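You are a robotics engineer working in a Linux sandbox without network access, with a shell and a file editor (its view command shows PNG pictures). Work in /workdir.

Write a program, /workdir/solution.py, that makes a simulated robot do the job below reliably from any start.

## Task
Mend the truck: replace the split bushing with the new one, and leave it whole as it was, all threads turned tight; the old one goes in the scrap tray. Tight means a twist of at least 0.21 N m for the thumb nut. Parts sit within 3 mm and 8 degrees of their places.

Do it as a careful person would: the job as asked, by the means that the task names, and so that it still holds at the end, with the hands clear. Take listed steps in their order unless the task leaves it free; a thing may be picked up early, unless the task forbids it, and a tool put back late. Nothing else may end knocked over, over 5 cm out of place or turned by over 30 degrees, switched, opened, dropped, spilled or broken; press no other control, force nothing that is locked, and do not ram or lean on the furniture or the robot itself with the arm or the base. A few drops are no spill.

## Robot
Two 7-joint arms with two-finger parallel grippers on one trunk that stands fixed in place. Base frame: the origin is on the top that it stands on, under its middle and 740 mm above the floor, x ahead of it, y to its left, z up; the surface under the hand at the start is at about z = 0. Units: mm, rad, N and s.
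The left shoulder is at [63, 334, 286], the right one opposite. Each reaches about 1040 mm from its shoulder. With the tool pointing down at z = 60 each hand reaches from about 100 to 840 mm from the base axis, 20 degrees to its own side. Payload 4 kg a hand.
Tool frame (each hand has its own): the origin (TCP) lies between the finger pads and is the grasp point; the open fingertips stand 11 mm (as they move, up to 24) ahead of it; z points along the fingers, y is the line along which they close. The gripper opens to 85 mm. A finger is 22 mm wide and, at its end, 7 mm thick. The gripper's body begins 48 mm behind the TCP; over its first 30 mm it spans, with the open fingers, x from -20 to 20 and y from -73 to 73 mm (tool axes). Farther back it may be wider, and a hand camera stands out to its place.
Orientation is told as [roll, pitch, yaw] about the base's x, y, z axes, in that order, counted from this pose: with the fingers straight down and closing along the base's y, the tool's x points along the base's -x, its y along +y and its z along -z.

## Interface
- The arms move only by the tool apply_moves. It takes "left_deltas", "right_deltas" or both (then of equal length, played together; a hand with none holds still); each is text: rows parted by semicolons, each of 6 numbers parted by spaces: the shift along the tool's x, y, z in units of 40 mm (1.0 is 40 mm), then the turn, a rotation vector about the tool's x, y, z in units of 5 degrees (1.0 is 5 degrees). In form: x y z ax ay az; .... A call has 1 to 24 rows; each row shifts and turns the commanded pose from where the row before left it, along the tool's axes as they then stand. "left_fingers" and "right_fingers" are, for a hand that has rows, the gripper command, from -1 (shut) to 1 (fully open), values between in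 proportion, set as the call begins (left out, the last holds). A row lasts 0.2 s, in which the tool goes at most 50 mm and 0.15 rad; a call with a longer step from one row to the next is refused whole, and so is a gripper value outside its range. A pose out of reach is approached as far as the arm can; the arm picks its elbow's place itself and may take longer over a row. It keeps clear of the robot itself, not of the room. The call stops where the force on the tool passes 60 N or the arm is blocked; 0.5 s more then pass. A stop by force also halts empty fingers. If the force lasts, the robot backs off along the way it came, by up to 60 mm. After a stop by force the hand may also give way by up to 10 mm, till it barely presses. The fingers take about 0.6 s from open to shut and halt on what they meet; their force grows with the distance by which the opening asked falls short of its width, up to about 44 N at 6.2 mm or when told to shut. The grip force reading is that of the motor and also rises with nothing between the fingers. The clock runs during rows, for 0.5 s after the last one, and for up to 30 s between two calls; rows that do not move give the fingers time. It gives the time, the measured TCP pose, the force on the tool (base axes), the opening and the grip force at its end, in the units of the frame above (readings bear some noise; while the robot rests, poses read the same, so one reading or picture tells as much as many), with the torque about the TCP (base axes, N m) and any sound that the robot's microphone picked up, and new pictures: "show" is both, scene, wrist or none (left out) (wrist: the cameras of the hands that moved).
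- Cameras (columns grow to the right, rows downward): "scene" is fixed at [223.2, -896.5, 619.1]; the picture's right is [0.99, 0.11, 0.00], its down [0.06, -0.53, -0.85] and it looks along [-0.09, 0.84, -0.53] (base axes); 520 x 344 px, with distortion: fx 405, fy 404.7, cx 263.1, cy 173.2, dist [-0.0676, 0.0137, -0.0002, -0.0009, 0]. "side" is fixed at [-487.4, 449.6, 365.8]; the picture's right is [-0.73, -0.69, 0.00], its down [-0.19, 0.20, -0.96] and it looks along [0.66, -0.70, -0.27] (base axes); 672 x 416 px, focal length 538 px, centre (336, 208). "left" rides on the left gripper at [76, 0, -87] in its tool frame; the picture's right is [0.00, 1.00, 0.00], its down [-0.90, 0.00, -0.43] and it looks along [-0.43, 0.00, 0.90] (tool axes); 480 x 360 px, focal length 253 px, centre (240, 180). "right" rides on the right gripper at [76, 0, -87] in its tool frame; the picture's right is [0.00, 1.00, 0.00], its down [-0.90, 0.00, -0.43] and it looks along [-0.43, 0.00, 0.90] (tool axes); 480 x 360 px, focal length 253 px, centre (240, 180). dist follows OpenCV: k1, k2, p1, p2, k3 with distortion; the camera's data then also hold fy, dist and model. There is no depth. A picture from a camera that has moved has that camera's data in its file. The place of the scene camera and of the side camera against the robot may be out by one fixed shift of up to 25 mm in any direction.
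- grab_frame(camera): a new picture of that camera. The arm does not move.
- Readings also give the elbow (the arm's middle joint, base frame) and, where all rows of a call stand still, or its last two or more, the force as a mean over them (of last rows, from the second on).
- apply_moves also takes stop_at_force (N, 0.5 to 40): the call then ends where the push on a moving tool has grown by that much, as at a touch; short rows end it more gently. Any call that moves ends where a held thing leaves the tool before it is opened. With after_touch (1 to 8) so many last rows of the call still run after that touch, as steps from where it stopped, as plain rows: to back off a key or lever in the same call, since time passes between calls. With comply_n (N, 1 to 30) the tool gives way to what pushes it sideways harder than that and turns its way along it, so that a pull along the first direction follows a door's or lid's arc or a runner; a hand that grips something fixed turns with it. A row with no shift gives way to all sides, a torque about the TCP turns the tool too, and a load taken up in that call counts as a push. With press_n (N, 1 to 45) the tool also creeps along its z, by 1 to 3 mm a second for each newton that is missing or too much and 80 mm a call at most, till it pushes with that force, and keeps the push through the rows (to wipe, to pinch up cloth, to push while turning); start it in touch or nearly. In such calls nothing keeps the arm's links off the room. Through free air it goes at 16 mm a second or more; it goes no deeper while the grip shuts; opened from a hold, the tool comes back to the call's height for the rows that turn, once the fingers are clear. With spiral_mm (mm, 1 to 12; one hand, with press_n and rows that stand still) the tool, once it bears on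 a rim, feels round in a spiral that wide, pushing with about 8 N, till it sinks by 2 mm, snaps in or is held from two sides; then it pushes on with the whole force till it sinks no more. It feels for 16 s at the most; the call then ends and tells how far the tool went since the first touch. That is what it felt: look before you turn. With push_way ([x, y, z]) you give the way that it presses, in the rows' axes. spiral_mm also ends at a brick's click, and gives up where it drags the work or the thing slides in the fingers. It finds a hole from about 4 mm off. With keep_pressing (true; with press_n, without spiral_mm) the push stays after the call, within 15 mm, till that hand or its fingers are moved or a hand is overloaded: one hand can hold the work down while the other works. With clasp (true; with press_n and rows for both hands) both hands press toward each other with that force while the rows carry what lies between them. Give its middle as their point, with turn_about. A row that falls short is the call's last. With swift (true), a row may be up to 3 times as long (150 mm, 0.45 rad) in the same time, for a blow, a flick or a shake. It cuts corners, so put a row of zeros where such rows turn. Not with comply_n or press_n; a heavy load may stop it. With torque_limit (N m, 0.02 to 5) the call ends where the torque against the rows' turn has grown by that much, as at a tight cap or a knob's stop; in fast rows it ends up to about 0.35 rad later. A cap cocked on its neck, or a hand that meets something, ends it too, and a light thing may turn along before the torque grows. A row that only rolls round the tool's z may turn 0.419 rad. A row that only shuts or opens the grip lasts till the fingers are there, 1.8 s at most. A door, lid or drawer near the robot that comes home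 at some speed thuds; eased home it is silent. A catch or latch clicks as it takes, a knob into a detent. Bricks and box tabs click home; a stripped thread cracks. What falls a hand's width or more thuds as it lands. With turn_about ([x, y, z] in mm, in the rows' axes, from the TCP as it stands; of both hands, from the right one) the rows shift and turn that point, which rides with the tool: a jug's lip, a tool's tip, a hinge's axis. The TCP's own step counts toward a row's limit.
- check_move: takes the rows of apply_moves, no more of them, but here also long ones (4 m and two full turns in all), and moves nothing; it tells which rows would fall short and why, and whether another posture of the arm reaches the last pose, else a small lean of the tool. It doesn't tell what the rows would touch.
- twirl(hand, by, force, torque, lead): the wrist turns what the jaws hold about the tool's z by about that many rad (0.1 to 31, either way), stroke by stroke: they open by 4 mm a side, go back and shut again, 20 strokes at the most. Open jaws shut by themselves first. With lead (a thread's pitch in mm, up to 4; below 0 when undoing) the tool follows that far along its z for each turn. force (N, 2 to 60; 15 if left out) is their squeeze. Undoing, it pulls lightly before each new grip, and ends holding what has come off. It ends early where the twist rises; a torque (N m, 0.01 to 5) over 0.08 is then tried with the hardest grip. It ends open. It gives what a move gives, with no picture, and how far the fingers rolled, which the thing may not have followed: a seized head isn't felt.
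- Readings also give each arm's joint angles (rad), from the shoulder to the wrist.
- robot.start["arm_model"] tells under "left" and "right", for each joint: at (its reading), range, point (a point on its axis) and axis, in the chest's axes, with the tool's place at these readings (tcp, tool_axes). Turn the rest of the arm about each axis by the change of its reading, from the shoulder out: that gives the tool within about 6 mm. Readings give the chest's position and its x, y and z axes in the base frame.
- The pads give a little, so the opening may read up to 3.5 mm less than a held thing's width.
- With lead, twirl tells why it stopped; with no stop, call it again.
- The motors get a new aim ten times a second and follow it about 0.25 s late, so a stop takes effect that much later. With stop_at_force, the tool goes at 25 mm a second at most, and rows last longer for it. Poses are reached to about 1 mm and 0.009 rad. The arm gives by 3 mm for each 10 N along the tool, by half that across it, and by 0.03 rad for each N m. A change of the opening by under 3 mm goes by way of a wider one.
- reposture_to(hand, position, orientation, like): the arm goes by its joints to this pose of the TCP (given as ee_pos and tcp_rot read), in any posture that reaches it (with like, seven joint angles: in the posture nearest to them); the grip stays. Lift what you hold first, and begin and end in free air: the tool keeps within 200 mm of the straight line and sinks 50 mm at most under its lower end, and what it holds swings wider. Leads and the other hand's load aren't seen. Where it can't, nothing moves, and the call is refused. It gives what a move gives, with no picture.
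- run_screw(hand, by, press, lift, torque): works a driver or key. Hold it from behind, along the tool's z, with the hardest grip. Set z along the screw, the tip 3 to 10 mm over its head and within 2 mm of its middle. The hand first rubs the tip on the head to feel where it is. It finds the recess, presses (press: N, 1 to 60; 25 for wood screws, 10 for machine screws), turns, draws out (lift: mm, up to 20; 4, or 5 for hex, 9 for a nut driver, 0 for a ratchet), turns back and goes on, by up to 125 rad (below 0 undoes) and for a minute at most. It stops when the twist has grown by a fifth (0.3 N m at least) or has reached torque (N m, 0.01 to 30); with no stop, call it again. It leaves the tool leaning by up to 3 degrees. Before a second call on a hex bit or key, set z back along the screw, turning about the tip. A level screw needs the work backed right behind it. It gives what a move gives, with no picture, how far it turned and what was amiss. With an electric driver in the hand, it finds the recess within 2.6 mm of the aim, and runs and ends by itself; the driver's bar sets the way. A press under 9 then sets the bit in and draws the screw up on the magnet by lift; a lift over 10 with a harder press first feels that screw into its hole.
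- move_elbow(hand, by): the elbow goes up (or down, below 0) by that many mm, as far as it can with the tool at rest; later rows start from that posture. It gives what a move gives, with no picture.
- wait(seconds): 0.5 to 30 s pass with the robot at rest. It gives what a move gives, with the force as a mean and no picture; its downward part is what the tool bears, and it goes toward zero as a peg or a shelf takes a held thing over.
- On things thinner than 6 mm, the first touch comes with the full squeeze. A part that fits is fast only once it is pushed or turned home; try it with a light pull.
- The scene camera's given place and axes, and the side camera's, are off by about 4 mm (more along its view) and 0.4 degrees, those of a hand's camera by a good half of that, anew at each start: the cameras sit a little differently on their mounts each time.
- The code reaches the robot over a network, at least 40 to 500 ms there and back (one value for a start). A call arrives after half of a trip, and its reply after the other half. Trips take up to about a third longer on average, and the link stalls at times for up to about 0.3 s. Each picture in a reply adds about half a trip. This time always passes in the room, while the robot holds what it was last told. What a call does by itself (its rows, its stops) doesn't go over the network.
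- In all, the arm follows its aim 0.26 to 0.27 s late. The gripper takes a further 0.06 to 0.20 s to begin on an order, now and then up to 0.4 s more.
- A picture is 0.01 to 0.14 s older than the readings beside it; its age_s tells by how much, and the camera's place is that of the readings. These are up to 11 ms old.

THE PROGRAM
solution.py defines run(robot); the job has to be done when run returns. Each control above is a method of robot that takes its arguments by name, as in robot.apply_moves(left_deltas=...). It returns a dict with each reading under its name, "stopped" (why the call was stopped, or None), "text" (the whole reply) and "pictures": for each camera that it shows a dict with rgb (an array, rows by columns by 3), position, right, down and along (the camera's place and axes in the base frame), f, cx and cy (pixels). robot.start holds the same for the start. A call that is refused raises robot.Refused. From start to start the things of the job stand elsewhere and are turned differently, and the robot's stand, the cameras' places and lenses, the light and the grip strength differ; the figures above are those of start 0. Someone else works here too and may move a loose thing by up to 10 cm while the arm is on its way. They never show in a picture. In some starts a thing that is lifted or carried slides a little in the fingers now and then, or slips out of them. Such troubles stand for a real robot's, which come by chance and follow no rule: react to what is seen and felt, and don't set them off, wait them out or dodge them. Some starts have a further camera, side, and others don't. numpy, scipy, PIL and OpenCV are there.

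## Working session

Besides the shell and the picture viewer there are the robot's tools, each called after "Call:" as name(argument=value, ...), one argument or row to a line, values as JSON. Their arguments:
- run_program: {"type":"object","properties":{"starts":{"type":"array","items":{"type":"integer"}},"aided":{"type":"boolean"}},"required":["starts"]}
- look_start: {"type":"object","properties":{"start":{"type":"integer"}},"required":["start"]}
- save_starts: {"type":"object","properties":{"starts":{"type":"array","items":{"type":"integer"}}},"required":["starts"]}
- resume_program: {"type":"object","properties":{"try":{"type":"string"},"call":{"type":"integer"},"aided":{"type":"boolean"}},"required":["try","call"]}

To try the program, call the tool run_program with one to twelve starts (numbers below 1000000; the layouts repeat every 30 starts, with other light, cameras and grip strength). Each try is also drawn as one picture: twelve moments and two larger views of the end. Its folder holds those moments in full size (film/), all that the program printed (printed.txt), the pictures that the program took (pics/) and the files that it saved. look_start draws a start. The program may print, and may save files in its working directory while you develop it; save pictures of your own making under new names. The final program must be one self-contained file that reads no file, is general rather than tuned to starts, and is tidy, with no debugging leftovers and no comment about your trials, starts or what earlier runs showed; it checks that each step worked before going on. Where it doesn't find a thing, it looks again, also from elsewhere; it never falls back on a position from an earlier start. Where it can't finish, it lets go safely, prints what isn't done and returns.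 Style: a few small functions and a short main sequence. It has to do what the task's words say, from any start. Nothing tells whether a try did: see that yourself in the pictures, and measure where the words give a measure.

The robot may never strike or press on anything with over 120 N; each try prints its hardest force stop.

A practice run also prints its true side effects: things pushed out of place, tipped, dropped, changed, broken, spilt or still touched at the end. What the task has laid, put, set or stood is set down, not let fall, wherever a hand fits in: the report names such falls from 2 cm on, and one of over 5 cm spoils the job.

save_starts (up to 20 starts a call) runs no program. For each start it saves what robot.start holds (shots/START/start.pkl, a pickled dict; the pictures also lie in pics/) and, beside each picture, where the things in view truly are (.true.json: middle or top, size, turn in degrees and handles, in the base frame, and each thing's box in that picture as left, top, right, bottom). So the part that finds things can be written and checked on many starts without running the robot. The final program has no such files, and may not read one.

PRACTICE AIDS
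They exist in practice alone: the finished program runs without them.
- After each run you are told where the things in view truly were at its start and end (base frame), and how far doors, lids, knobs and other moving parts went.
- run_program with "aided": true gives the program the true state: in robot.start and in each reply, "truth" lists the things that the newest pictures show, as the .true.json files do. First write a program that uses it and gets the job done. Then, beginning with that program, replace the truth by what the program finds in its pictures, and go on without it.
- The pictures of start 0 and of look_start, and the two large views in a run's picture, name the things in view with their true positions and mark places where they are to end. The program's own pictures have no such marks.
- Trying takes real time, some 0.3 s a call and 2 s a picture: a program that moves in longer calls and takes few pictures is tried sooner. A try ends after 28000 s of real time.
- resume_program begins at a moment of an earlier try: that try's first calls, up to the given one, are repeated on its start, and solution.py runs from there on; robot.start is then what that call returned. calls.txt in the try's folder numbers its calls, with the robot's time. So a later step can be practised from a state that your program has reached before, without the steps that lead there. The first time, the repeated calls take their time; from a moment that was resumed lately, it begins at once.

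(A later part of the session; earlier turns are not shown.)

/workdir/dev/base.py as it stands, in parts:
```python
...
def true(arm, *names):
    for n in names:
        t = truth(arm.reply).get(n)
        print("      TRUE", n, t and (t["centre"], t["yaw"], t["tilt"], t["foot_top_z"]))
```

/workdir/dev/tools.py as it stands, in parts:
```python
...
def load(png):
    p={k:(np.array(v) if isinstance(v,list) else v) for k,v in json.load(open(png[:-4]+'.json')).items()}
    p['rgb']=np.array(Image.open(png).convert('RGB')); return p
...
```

View /workdir/viz/s.png

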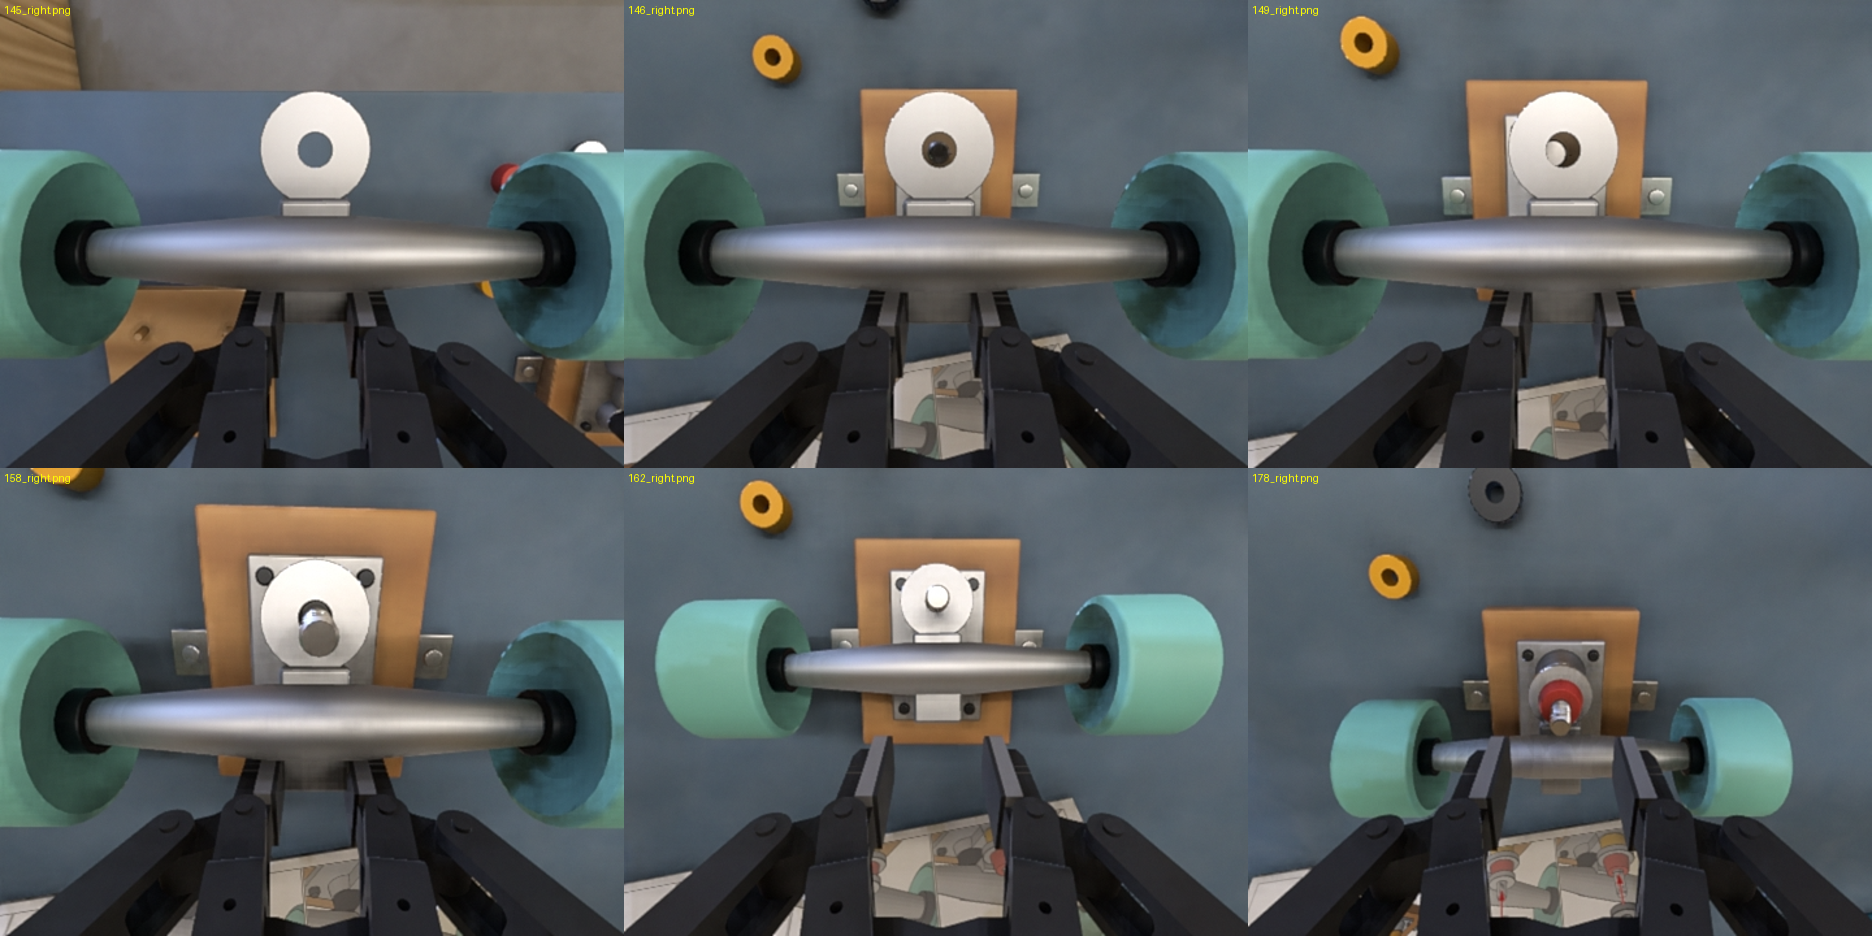

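```bash
cd /workdir && grep -n "spiral" runs/011_start23/printed.txt | cut -c200-900; cat dev/tools.py dev/sheet.py; python3 dev/sheet.py viz/s.png 4 0.9 $(for i in 0 1 2 3 4 5 6 8 9 12 14 20; do echo shots/$i/pics/000_scene.png; done); ls shots/0 shots/0/pics
```

```text
nce the first touch: [1.1, -3.0, -29.6]', 'stopped in row 3 (right hand): it sank and bears again, or is held from two sides; the commanded pose is now the measured one']
e first touch: [-0.7, 0.4, -0.7]']
 the first touch: [-0.1, 1.2, -0.7]', 'stopped in row 3 (right hand): it sank and bears again, or is held from two sides; the commanded pose is now the measured one']
e the first touch: [0.8, -0.2, -0.2]']
import json, math, glob, numpy as np, cv2
from PIL import Image
np.set_printoptions(suppress=True, precision=2, linewidth=200)
def load(png):
    p={k:(np.array(v) if isinstance(v,list) else v) for k,v in json.load(open(png[:-4]+'.json')).items()}
    p['rgb']=np.array(Image.open(png).convert('RGB')); return p
def proj(p,X):
    d=np.asarray(X,float)-p['position']; z=d@p['along']
    return np.stack([p['cx']+p['f']*(d@p['right'])/z, p['cy']+p['f']*(d@p['down'])/z],-1)
def back(p,uv,z):
    uv=np.asarray(uv,float)
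    r=p['along']+((uv[...,:1]-p['cx'])*p['right']+(uv[...,1:]-p['cy'])*p['down'])/p['f']
    return p['position']+r*((z-p['position'][2])/r[...,2:])
def ortho(p,K,U,z,ur=(-70,100),vr=(-120,120),s=5,grid=10):
    """top view at height z in truck axes; u to the right, v up"""
    u=np.array([math.cos(U),math.sin(U),0]); v=np.array([-u[1],u[0],0])
    a,b=np.meshgrid(np.arange(ur[0],ur[1],1/s),np.arange(vr[1],vr[0],-1/s))
    X=np.array([K[0],K[1],z])+a[...,None]*u+b[...,None]*v
    m=(proj(p,X)-0.5).astype(np.float32)
    im=cv2.remap(p['rgb'],m[...,0],m[...,1],cv2.INTER_CUBIC)
    for g in range(-200,200,grid):
        for k in range(-200,200,grid):
            x,y=int((g-ur[0])*s),int((vr[1]-k)*s)
            cv2.drawMarker(im,(x,y),(255,0,255) if g%50 or k%50 else (255,255,0),cv2.MARKER_CROSS,5)
    return im
import sys, glob, numpy as np
from PIL import Image, ImageDraw
def sheet(files, out, cols=3, scale=1.0, crop=None):
    ims=[]
    for f in files:
        im=Image.open(f).convert('RGB')
        if crop: im=im.crop(crop)
        im=im.resize((int(im.width*scale),int(im.height*scale)),Image.BICUBIC)
        ImageDraw.Draw(im).text((4,4),'/'.join(f.split('/')[-3::2]),fill=(255,255,0))
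        ims.append(im)
    w=max(i.width for i in ims); h=max(i.height for i in ims)
    rows=(len(ims)+cols-1)//cols
    S=Image.new('RGB',(w*cols,h*rows))
    for k,im in enumerate(ims): S.paste(im,((k%cols)*w,(k//cols)*h))
    S.save(out)
if __name__=='__main__':
    out,cols,scale=sys.argv[1],int(sys.argv[2]),float(sys.argv[3])
    a=sys.argv[4:]
    crop=None
    if ',' in a[0]: crop=tuple(map(int,a[0].split(','))); a=a[1:]
    sheet(a,out,cols,scale,crop)
shots/0:
pics
start.pkl

shots/0/pics:
000_left.json
000_left.png
000_left.true.json
000_right.json
000_right.png
000_right.true.json
000_scene.json
000_scene.png
000_scene.true.json
000_side.json
000_side.png
000_side.true.json
```

View /workdir/viz/s.png

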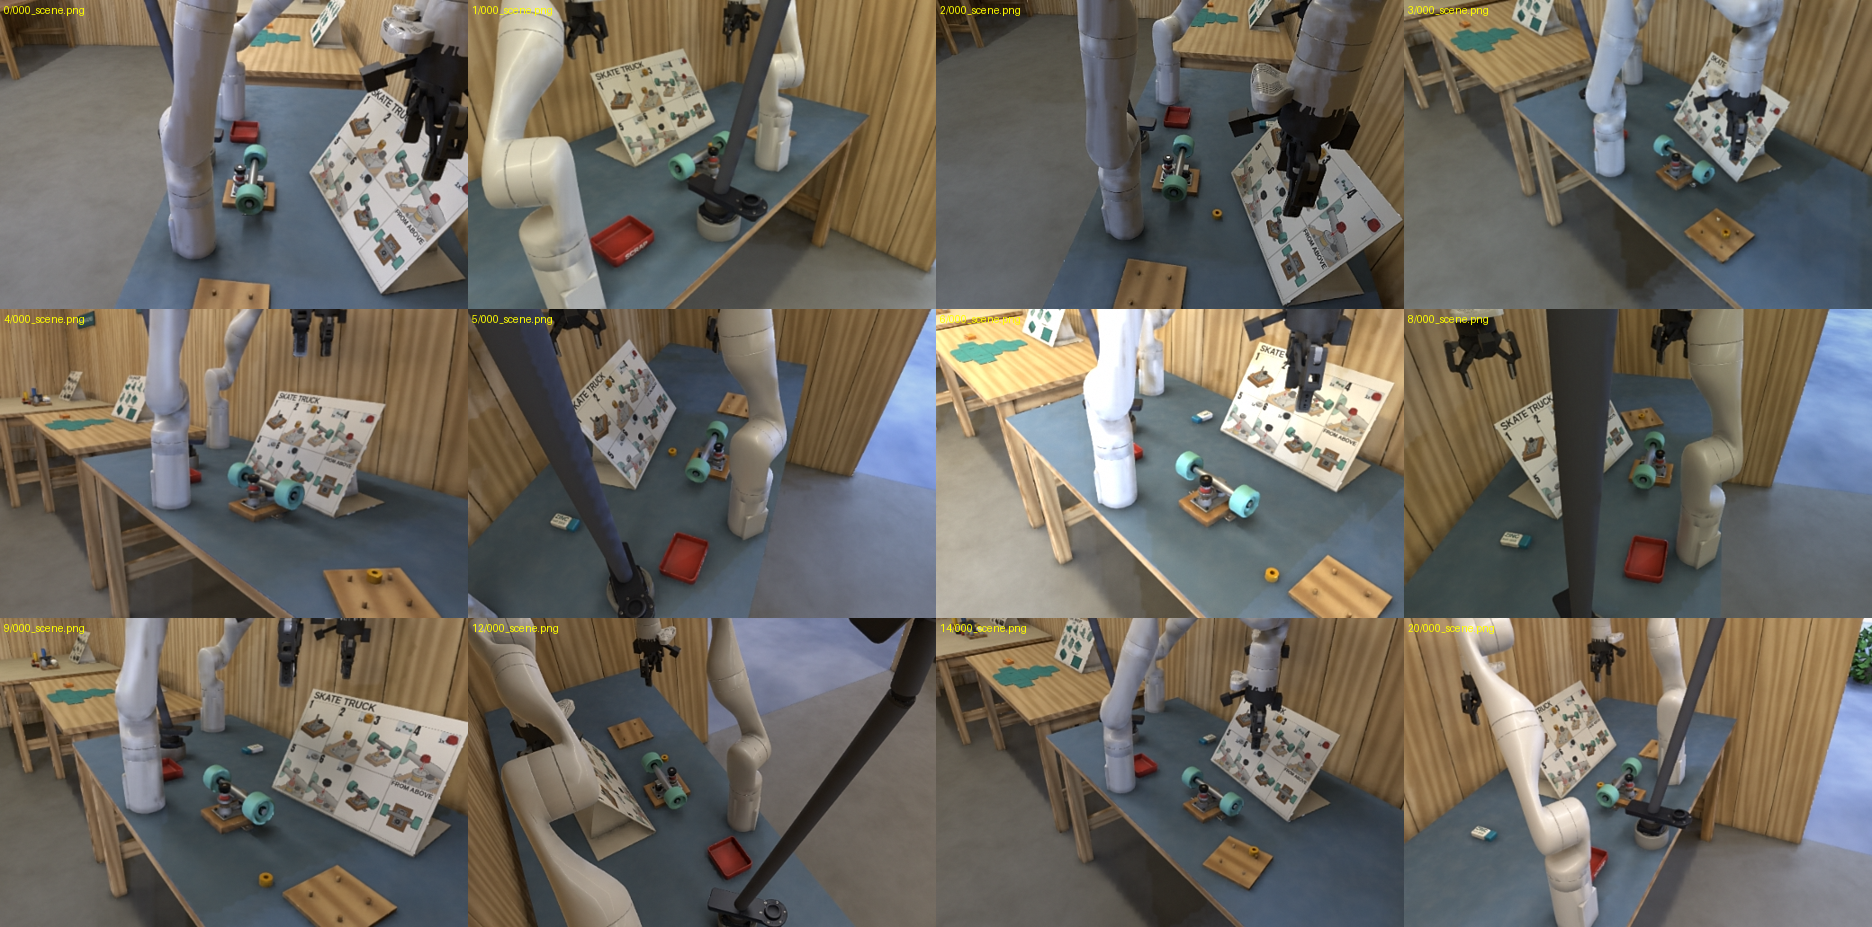

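```bash
cd /workdir && cat > dev/layouts.py <<'E'
import json,glob,pickle,numpy as np,math
L={}
for s in range(30):
    T={}
    for f in glob.glob(f'shots/{s}/pics/*.true.json'):
        d=json.load(open(f))
        if isinstance(d,dict): d=d.get('things',d)
        for t in d: T[t['name']]=t
    st=pickle.load(open(f'shots/{s}/start.pkl','rb'))
    L[s]=(T,st)
if __name__=='__main__':
    print(json.dumps(list(L[6][0].values()))[:5000])
    for s,(T,st) in L.items():
        print(s,{k:[round(x) for x in (v.get('centre') or v.get('top'))]+[v.get('yaw')] for k,v in T.items() if not any(w in k for w in('washer','cone','split','hanger'))}, 'L',st['left_ee_pos'],'R',st['right_ee_pos'])
E
python3 dev/layouts.py; python3 dev/sheet.py viz/s.png 4 0.9 $(for i in 0 1 3 5 6 12; do echo shots/$i/pics/000_left.png shots/$i/pics/000_right.png; done)
```

```text
[{"name": "new bushing", "centre": [412.0, -555.0, 8.0], "size": [25.0, 24.0, 15.0], "yaw": 170.0, "tilt": 0, "foot_top_z": [0.0, 15.0]}, {"name": "wheel hanger", "centre": [293.0, -344.0, 67.0], "size": [222.0, 83.0, 66.0], "yaw": -45.0, "tilt": 0, "foot_top_z": [34.0, 99.0]}, {"name": "cone bushing", "centre": [276.0, -361.0, 67.0], "size": [25.0, 24.0, 12.0], "yaw": -45.0, "tilt": 0, "foot_top_z": [61.0, 73.0]}, {"name": "thick washer", "centre": [276.0, -361.0, 76.0], "size": [27.0, 26.0, 6.0], "yaw": -45.0, "tilt": 0, "foot_top_z": [73.0, 79.0]}, {"name": "thumb nut", "centre": [276.0, -361.0, 87.0], "size": [30.0, 29.0, 16.0], "yaw": -45.0, "tilt": 0, "foot_top_z": [79.0, 95.0]}, {"name": "split bushing", "centre": [276.0, -361.0, 48.0], "size": [25.0, 24.0, 15.0], "yaw": -45.0, "tilt": 0, "foot_top_z": [40.0, 55.0]}, {"name": "truck scrap", "top": [28.0, -141.0, 4.0], "size": [104.0, 84.0], "yaw": -45.0}, {"name": "leaflet",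 "centre": [538.0, -54.0, 133.0], "size": [420.0, 193.0, 265.0], "yaw": -46.0, "tilt": 0, "foot_top_z": [0.0, 265.0], "box": [110, 0, 480, 360]}, {"name": "peg board", "centre": [537.0, -594.0, 11.0], "size": [140.0, 140.0, 21.0], "yaw": -45.0, "tilt": 0, "foot_top_z": [0.0, 21.0]}, {"name": "sun stick", "centre": [262.0, 106.0, 9.0], "size": [74.0, 34.0, 18.0], "yaw": -134.0, "tilt": 0, "foot_top_z": [0.0, 18.0]}]
0 {'new bushing': [31, -220, 8, 78.0], 'thumb nut': [140, -150, 87, -90.0], 'truck scrap': [120, 180, 4, -90.0], 'leaflet': [478, -199, 133, -73.0], 'sun stick': [460, 190, 9, -179.0], 'peg board': [160, -500, 11, -90.0]} L [540.3, -57.8, 305.4] R [414.3, -474.5, 356.1]
1 {'new bushing': [257, -289, 8, -90.0], 'thumb nut': [140, -150, 87, -90.0], 'truck scrap': [120, 180, 4, -90.0], 'leaflet': [462, -243, 133, -86.0], 'peg board': [160, -500, 11, -90.0], 'sun stick': [460, 190, 9, -179.0]} L [540.7, -53.2, 315.5] R [416.5, -626.7, 280.6]
2 {'new bushing': [290, -262, 8, 157.0], 'thumb nut': [140, -150, 87, -90.0], 'truck scrap': [120, 180, 4, -90.0], 'leaflet': [475, -262, 133, -74.0], 'peg board': [160, -500, 11, -90.0], 'sun stick': [460, 190, 9, -179.0]} L [456.8, -53.0, 362.6] R [371.0, -489.2, 354.4]
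3 {'new bushing': [422, -604, 18, 107.0], 'thumb nut': [276, -361, 87, -45.0], 'truck scrap': [28, -141, 4, -45.0], 'leaflet': [453, -138, 133, -59.0], 'peg board': [407, -597, 11, -44.0], 'sun stick': [262, 106, 9, -134.0]} L [459.2, -21.0, 369.4] R [395.6, -613.4, 329.1]
4 {'new bushing': [507, -648, 18, 177.0], 'thumb nut': [276, -361, 87, -45.0], 'leaflet': [411, -156, 133, -51.0], 'peg board': [506, -682, 11, -80.0]} L [456.5, -54.9, 387.5] R [369.4, -506.4, 383.6]
5 {'new bushing': [398, -257, 8, 34.0], 'thumb nut': [276, -361, 87, -45.0], 'truck scrap': [28, -141, 4, -45.0], 'leaflet': [523, -157, 133, -39.0], 'peg board': [537, -594, 11, -45.0]} L [455.6, -62.5, 382.5] R [419.6, -466.1, 317.2]
6 {'new bushing': [412, -555, 8, 170.0], 'thumb nut': [276, -361, 87, -45.0], 'truck scrap': [28, -141, 4, -45.0], 'leaflet': [538, -54, 133, -46.0], 'peg board': [537, -594, 11, -45.0], 'sun stick': [262, 106, 9, -134.0]} L [540.3, -56.8, 307.0] R [410.3, -474.1, 360.5]
7 {'new bushing': [393, -313, 8, -118.0], 'thumb nut': [276, -361, 87, -45.0], 'truck scrap': [28, -141, 4, -45.0], 'peg board': [537, -594, 11, -45.0], 'leaflet': [528, -229, 133, -38.0], 'sun stick': [262, 106, 9, -134.0]} L [543.0, -15.3, 284.6] R [460.0, -595.1, 281.6]
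8 {'new bushing': [671, -582, 18, -107.0], 'thumb nut': [346, -431, 87, -45.0], 'truck scrap': [99, -212, 4, -45.0], 'leaflet': [529, -226, 133, -63.0], 'sun stick': [332, 35, 9, -134.0], 'peg board': [675, -584, 11, -15.0]} L [458.8, -34.2, 387.5] R [413.6, -516.7, 353.6]
9 {'new bushing': [404, -565, 8, 103.0], 'thumb nut': [276, -361, 87, -45.0], 'truck scrap': [28, -141, 4, -45.0], 'leaflet': [589, -226, 133, -38.0], 'peg board': [537, -594, 11, -45.0], 'sun stick': [262, 106, 9, -134.0]} L [543.1, -10.2, 307.5] R [417.5, -467.7, 370.6]
10 {'new bushing': [451, -450, 8, 178.0], 'thumb nut': [276, -361, 87, -45.0], 'truck scrap': [28, -141, 4, -45.0], 'leaflet': [455, -149, 133, -48.0], 'peg board': [537, -594, 11, -45.0], 'sun stick': [262, 106, 9, -134.0]} L [459.3, -20.5, 369.3] R [419.7, -634.2, 315.3]
11 {'new bushing': [466, -375, 8, -59.0], 'thumb nut': [276, -361, 87, -45.0], 'truck scrap': [28, -141, 4, -45.0], 'leaflet': [401, -113, 133, -47.0], 'peg board': [537, -594, 11, -45.0], 'sun stick': [262, 106, 9, -134.0]} L [452.9, -79.3, 340.0] R [416.0, -627.3, 330.6]
12 {'new bushing': [390, -525, 8, 167.0], 'thumb nut': [311, -396, 87, -45.0], 'truck scrap': [64, -177, 4, -45.0], 'peg board': [573, -629, 11, -45.0], 'leaflet': [524, -280, 133, -42.0], 'sun stick': [297, 71, 9, -134.0]} L [454.7, -69.1, 387.8] R [435.5, -613.5, 294.1]
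13 {'new bushing': [402, -551, 8, -90.0], 'thumb nut': [276, -361, 87, -45.0], 'truck scrap': [28, -141, 4, -45.0], 'leaflet': [541, -155, 133, -48.0], 'peg board': [537, -594, 11, -45.0], 'sun stick': [262, 106, 9, -134.0]} L [543.2, -19.0, 313.2] R [417.9, -505.7, 325.5]
14 {'new bushing': [501, -612, 18, -57.0], 'thumb nut': [346, -431, 87, -45.0], 'truck scrap': [99, -212, 4, -45.0], 'leaflet': [559, -229, 133, -53.0], 'peg board': [460, -643, 11, -29.0], 'sun stick': [332, 35, 9, -134.0]} L [540.7, -53.4, 311.3] R [474.7, -489.0, 305.6]
15 {'new bushing': [445, -431, 8, 104.0], 'thumb nut': [276, -361, 87, -45.0], 'truck scrap': [28, -141, 4, -45.0], 'leaflet': [445, -123, 133, -48.0], 'peg board': [537, -594, 11, -45.0], 'sun stick': [262, 106, 9, -134.0]} L [455.7, -62.0, 364.4] R [456.6, -508.8, 342.8]
16 {'new bushing': [569, -433, 18, -15.0], 'thumb nut': [276, -361, 87, -45.0], 'truck scrap': [28, -141, 4, -45.0], 'leaflet': [389, -139, 133, -45.0], 'peg board': [611, -499, 11, -24.0], 'sun stick': [262, 106, 9, -134.0]} L [540.3, -56.9, 295.6] R [408.0, -435.8, 353.4]
17 {'new bushing': [437, -526, 8, -138.0], 'thumb nut': [276, -361, 87, -45.0], 'truck scrap': [28, -141, 4, -45.0], 'leaflet': [512, -123, 133, -29.0], 'peg board': [537, -594, 11, -45.0], 'sun stick': [262, 106, 9, -134.0]} L [453.1, -77.5, 363.6] R [461.4, -552.2, 295.3]
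18 {'new bushing': [434, -452, 8, -147.0], 'thumb nut': [276, -361, 87, -45.0], 'peg board': [537, -594, 11, -45.0], 'leaflet': [464, -140, 133, -36.0], 'sun stick': [262, 106, 9, -134.0]} L [459.8, -4.0, 387.9] R [434.8, -609.2, 279.9]
19 {'new bushing': [407, -621, 18, -113.0], 'thumb nut': [276, -361, 87, -45.0], 'truck scrap': [28, -141, 4, -45.0], 'leaflet': [578, -190, 133, -60.0], 'peg board': [407, -631, 11, -51.0], 'sun stick': [262, 106, 9, -134.0]} L [539.3, -65.0, 287.1] R [403.6, -479.9, 339.6]
20 {'new bushing': [263, -175, 8, -157.0], 'thumb nut': [140, -150, 87, -90.0], 'truck scrap': [120, 180, 4, -90.0], 'leaflet': [445, -265, 133, -90.0], 'sun stick': [460, 190, 9, -179.0], 'peg board': [160, -500, 11, -90.0]} L [543.3, -0.9, 299.8] R [403.8, -491.2, 290.7]
21 {'new bushing': [190, -355, 8, 15.0], 'thumb nut': [140, -150, 87, -90.0], 'truck scrap': [120, 180, 4, -90.0], 'leaflet': [466, -223, 133, -78.0], 'sun stick': [460, 190, 9, -179.0], 'peg board': [160, -500, 11, -90.0]} L [454.0, -73.1, 361.5] R [485.1, -551.3, 297.6]
22 {'new bushing': [211, -436, 18, 8.0], 'thumb nut': [140, -150, 87, -90.0], 'truck scrap': [120, 180, 4, -90.0], 'leaflet': [489, -159, 133, -93.0], 'peg board': [196, -502, 11, -99.0], 'sun stick': [460, 190, 9, -179.0]} L [458.6, -36.2, 387.5] R [463.2, -549.0, 316.9]
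23 {'new bushing': [379, -547, 8, -90.0], 'thumb nut': [346, -431, 87, -45.0], 'truck scrap': [99, -212, 4, -45.0], 'leaflet': [600, -295, 133, -33.0], 'sun stick': [332, 35, 9, -134.0], 'peg board': [608, -665, 11, -45.0]} L [459.6, -17.0, 387.9] R [385.2, -494.5, 340.1]
24 {'new bushing': [356, -525, 8, -68.0], 'thumb nut': [276, -361, 87, -45.0], 'truck scrap': [28, -141, 4, -45.0], 'leaflet': [555, -175, 133, -36.0], 'peg board': [537, -594, 11, -45.0], 'sun stick': [262, 106, 9, -134.0]} L [543.4, -5.9, 294.4] R [467.0, -600.2, 293.8]
25 {'new bushing': [435, -553, 8, -26.0], 'thumb nut': [311, -396, 87, -45.0], 'truck scrap': [64, -177, 4, -45.0], 'leaflet': [510, -138, 133, -54.0], 'peg board': [573, -629, 11, -45.0], 'sun stick': [297, 71, 9, -134.0]} L [543.0, -24.6, 318.4] R [417.0, -605.2, 299.3]
26 {'new bushing': [490, -725, 8, -26.0], 'thumb nut': [311, -396, 87, -45.0], 'truck scrap': [64, -177, 4, -45.0], 'leaflet': [529, -225, 133, -61.0], 'sun stick': [297, 71, 9, -134.0], 'peg board': [573, -629, 11, -45.0]} L [541.5, -43.5, 304.0] R [418.9, -448.9, 375.7]
27 {'new bushing': [460, -322, 8, -157.0], 'thumb nut': [276, -361, 87, -45.0], 'truck scrap': [28, -141, 4, -45.0], 'leaflet': [489, -108, 133, -40.0], 'peg board': [537, -594, 11, -45.0], 'sun stick': [262, 106, 9, -134.0]} L [452.8, -80.2, 289.2] R [395.5, -486.8, 332.4]
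28 {'new bushing': [26, -144, 8, 157.0], 'thumb nut': [140, -150, 87, -90.0], 'truck scrap': [120, 180, 4, -90.0], 'leaflet': [500, -224, 133, -103.0], 'sun stick': [460, 190, 9, -179.0], 'peg board': [160, -500, 11, -90.0]} L [541.3, -47.6, 288.4] R [401.2, -593.2, 355.0]
29 {'new bushing': [365, -525, 8, -67.0], 'thumb nut': [276, -361, 87, -45.0], 'truck scrap': [28, -141, 4, -45.0], 'leaflet': [383, -123, 133, -47.0], 'peg board': [537, -594, 11, -45.0], 'sun stick': [262, 106, 9, -134.0]} L [541.8, -38.1, 310.0] R [463.6, -501.4, 285.5]
```

View /workdir/viz/s.png

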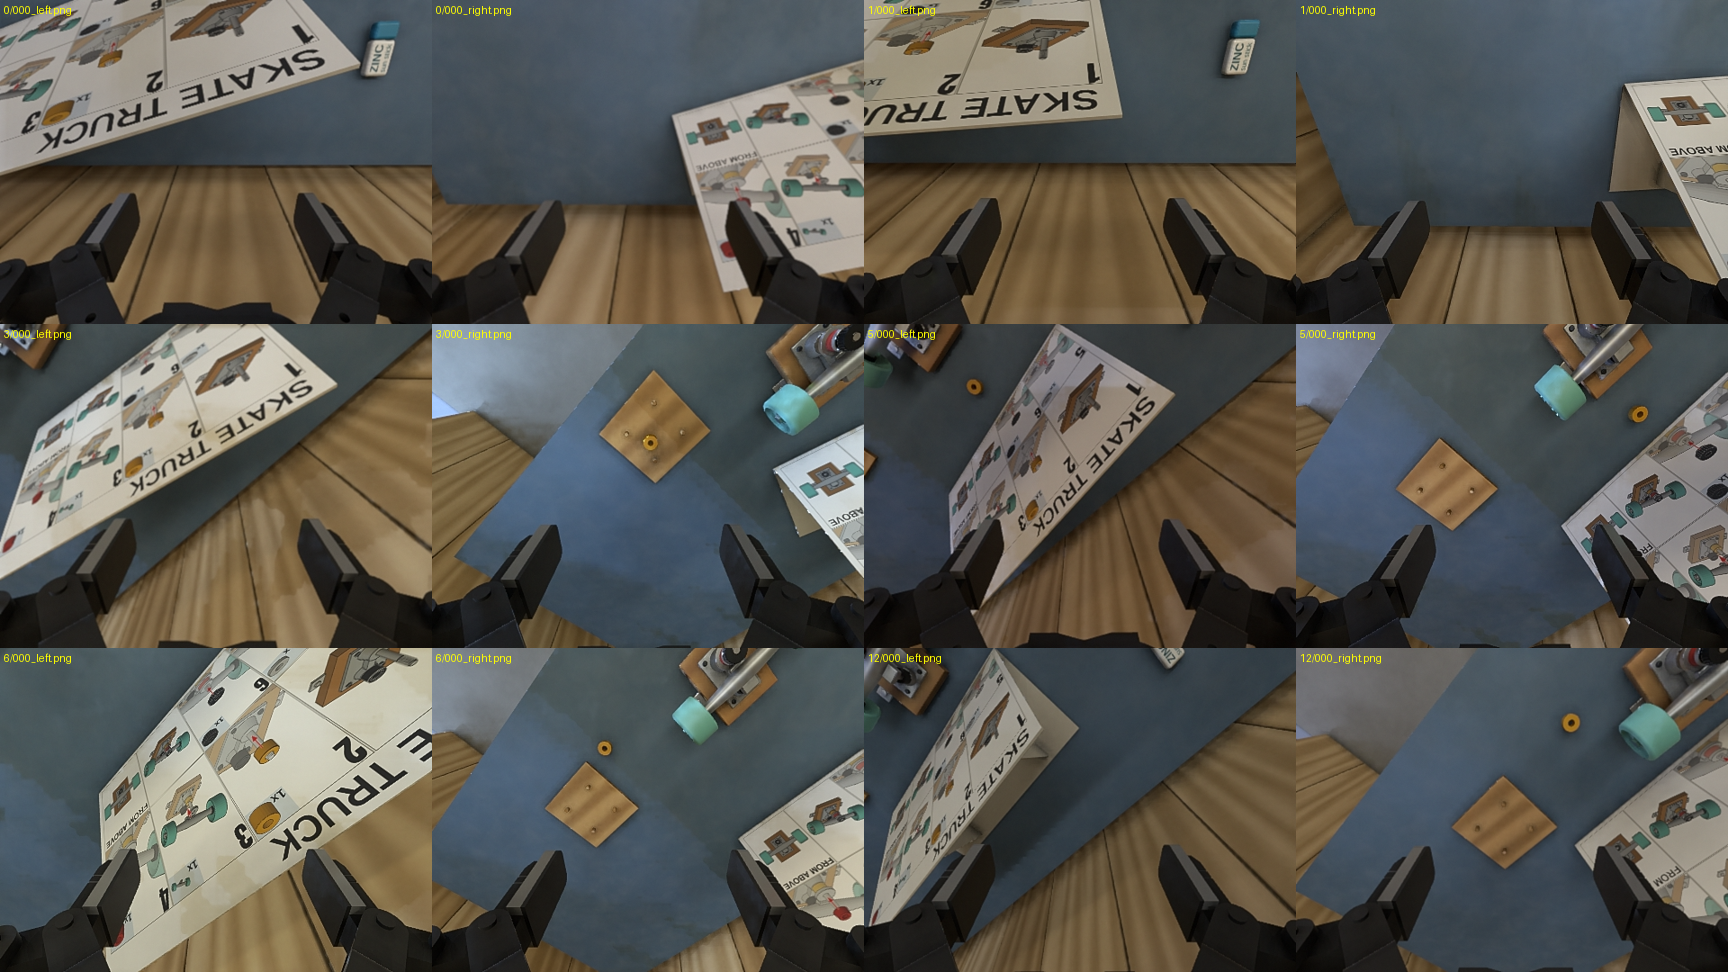

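```bash
cd /workdir && grep -l check_move dev/*.py; grep -h -i "fall short\|would \|all rows\|posture" runs/*/printed.txt | cut -c1-500 | sort | uniq -c | sort -rn | head -12; python3 -c "
import pickle
s=pickle.load(open('shots/0/start.pkl','rb'))
for j in s['arm_model']['left']['joints'] if 'joints' in s['arm_model']['left'] else s['arm_model']['left'].items(): print(j)
print(s.keys()); print({k:v for k,v in s['pictures']['left'].items() if k!='rgb'}); print({k:v for k,v in s['pictures']['scene'].items() if k!='rgb'})
"; ls runs/010_start23/pics | grep png | tr '\n' ' '; grep -n "" runs/010_start23/calls.txt | tail -5 | cut -c1-200
```

```text
('at', [0.59882, 0.82851, -0.26983, 0.62256, 0.19949, 1.70606, 2.38517])
('range', [[-3.05433, 3.05433], [-2.19911, 2.19911], [-3.05433, 3.05433], [0.03491, 2.53073], [-3.05433, 3.05433], [-2.04204, 2.04204], [-3.05433, 3.05433]])
('point', [[60.0, 330.0, -128.3], [63.0, 334.4, 0.0], [194.7, 252.3, 142.2], [318.3, 160.5, 285.7], [464.1, 14.3, 315.1], [540.4, -57.8, 329.4], [540.3, -58.0, 161.9]])
('axis', [[0.0, 0.0, -1.0], [0.5637, 0.826, 0.0], [0.6087, -0.4154, 0.6759], [0.6921, 0.6945, -0.1965], [0.7207, -0.68, 0.135], [0.6863, 0.7273, -0.0001], [0.0001, -0.0002, -1.0]])
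('slides', [False, False, False, False, False, False, False])
('tcp', [540.3, -58.0, 19.9])
('tool_axes', [[-1.0, 0.0, -0.0001], [0.0, 1.0, -0.0002], [0.0001, -0.0002, -1.0]])
dict_keys(['stopped', 'text', 'time', 'left_ee_pos', 'left_tcp_rot', 'left_ft_force', 'left_torque', 'left_width', 'left_gripper_force', 'left_joint angles', 'left_elbow', 'right_ee_pos', 'right_tcp_rot', 'right_ft_force', 'right_torque', 'right_width', 'right_gripper_force', 'right_joint angles', 'right_elbow', 'chest position', 'chest axes', 'pictures', 'arm_model'])
{'position': array([464.7, -57.7, 392.2]), 'right': array([-1.e-03,  1.e+00,  2.e-04]), 'down': array([9.024e-01, 8.000e-04, 4.311e-01]), 'along': array([ 4.311e-01,  6.000e-04, -9.024e-01]), 'f': 253.4, 'cx': 240.0, 'cy': 180.0, 'age_s': 0.041}
{'position': array([ 223.2, -896.5,  619.1]), 'right': array([0.9939, 0.1106, 0.    ]), 'down': array([ 0.0587, -0.5278, -0.8473]), 'along': array([-0.0937,  0.8421, -0.5311]), 'f': 405.0, 'cx': 263.1, 'cy': 173.2, 'fy': 404.7, 'dist': array([-0.0676,  0.0137, -0.0002, -0.0009,  0.    ]), 'model': 'radial', 'age_s': 0.083}
099_right.png 104_right.png 104_scene.png 105_right.png 105_scene.png 106_side.png 111_right.png 113_right.png 114_right.png 114_scene.png 115_right.png 116_right.png 117_right.png 119_right.png 123_right.png 124_right.png 126_right.png 127_right.png 97:97 187.3 s apply_moves
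98:98 188.2 s apply_moves
99:99 190.1 s apply_moves
100:100 199.9 s apply_moves
101:101 201.2 s apply_moves
```

```bash
cd /workdir && cd runs/010_start23/pics && python3 ../../../dev/sheet.py ../../../viz/s.png 4 1.0 $(ls *.png | tail -16)
```

```text
(no output)
```

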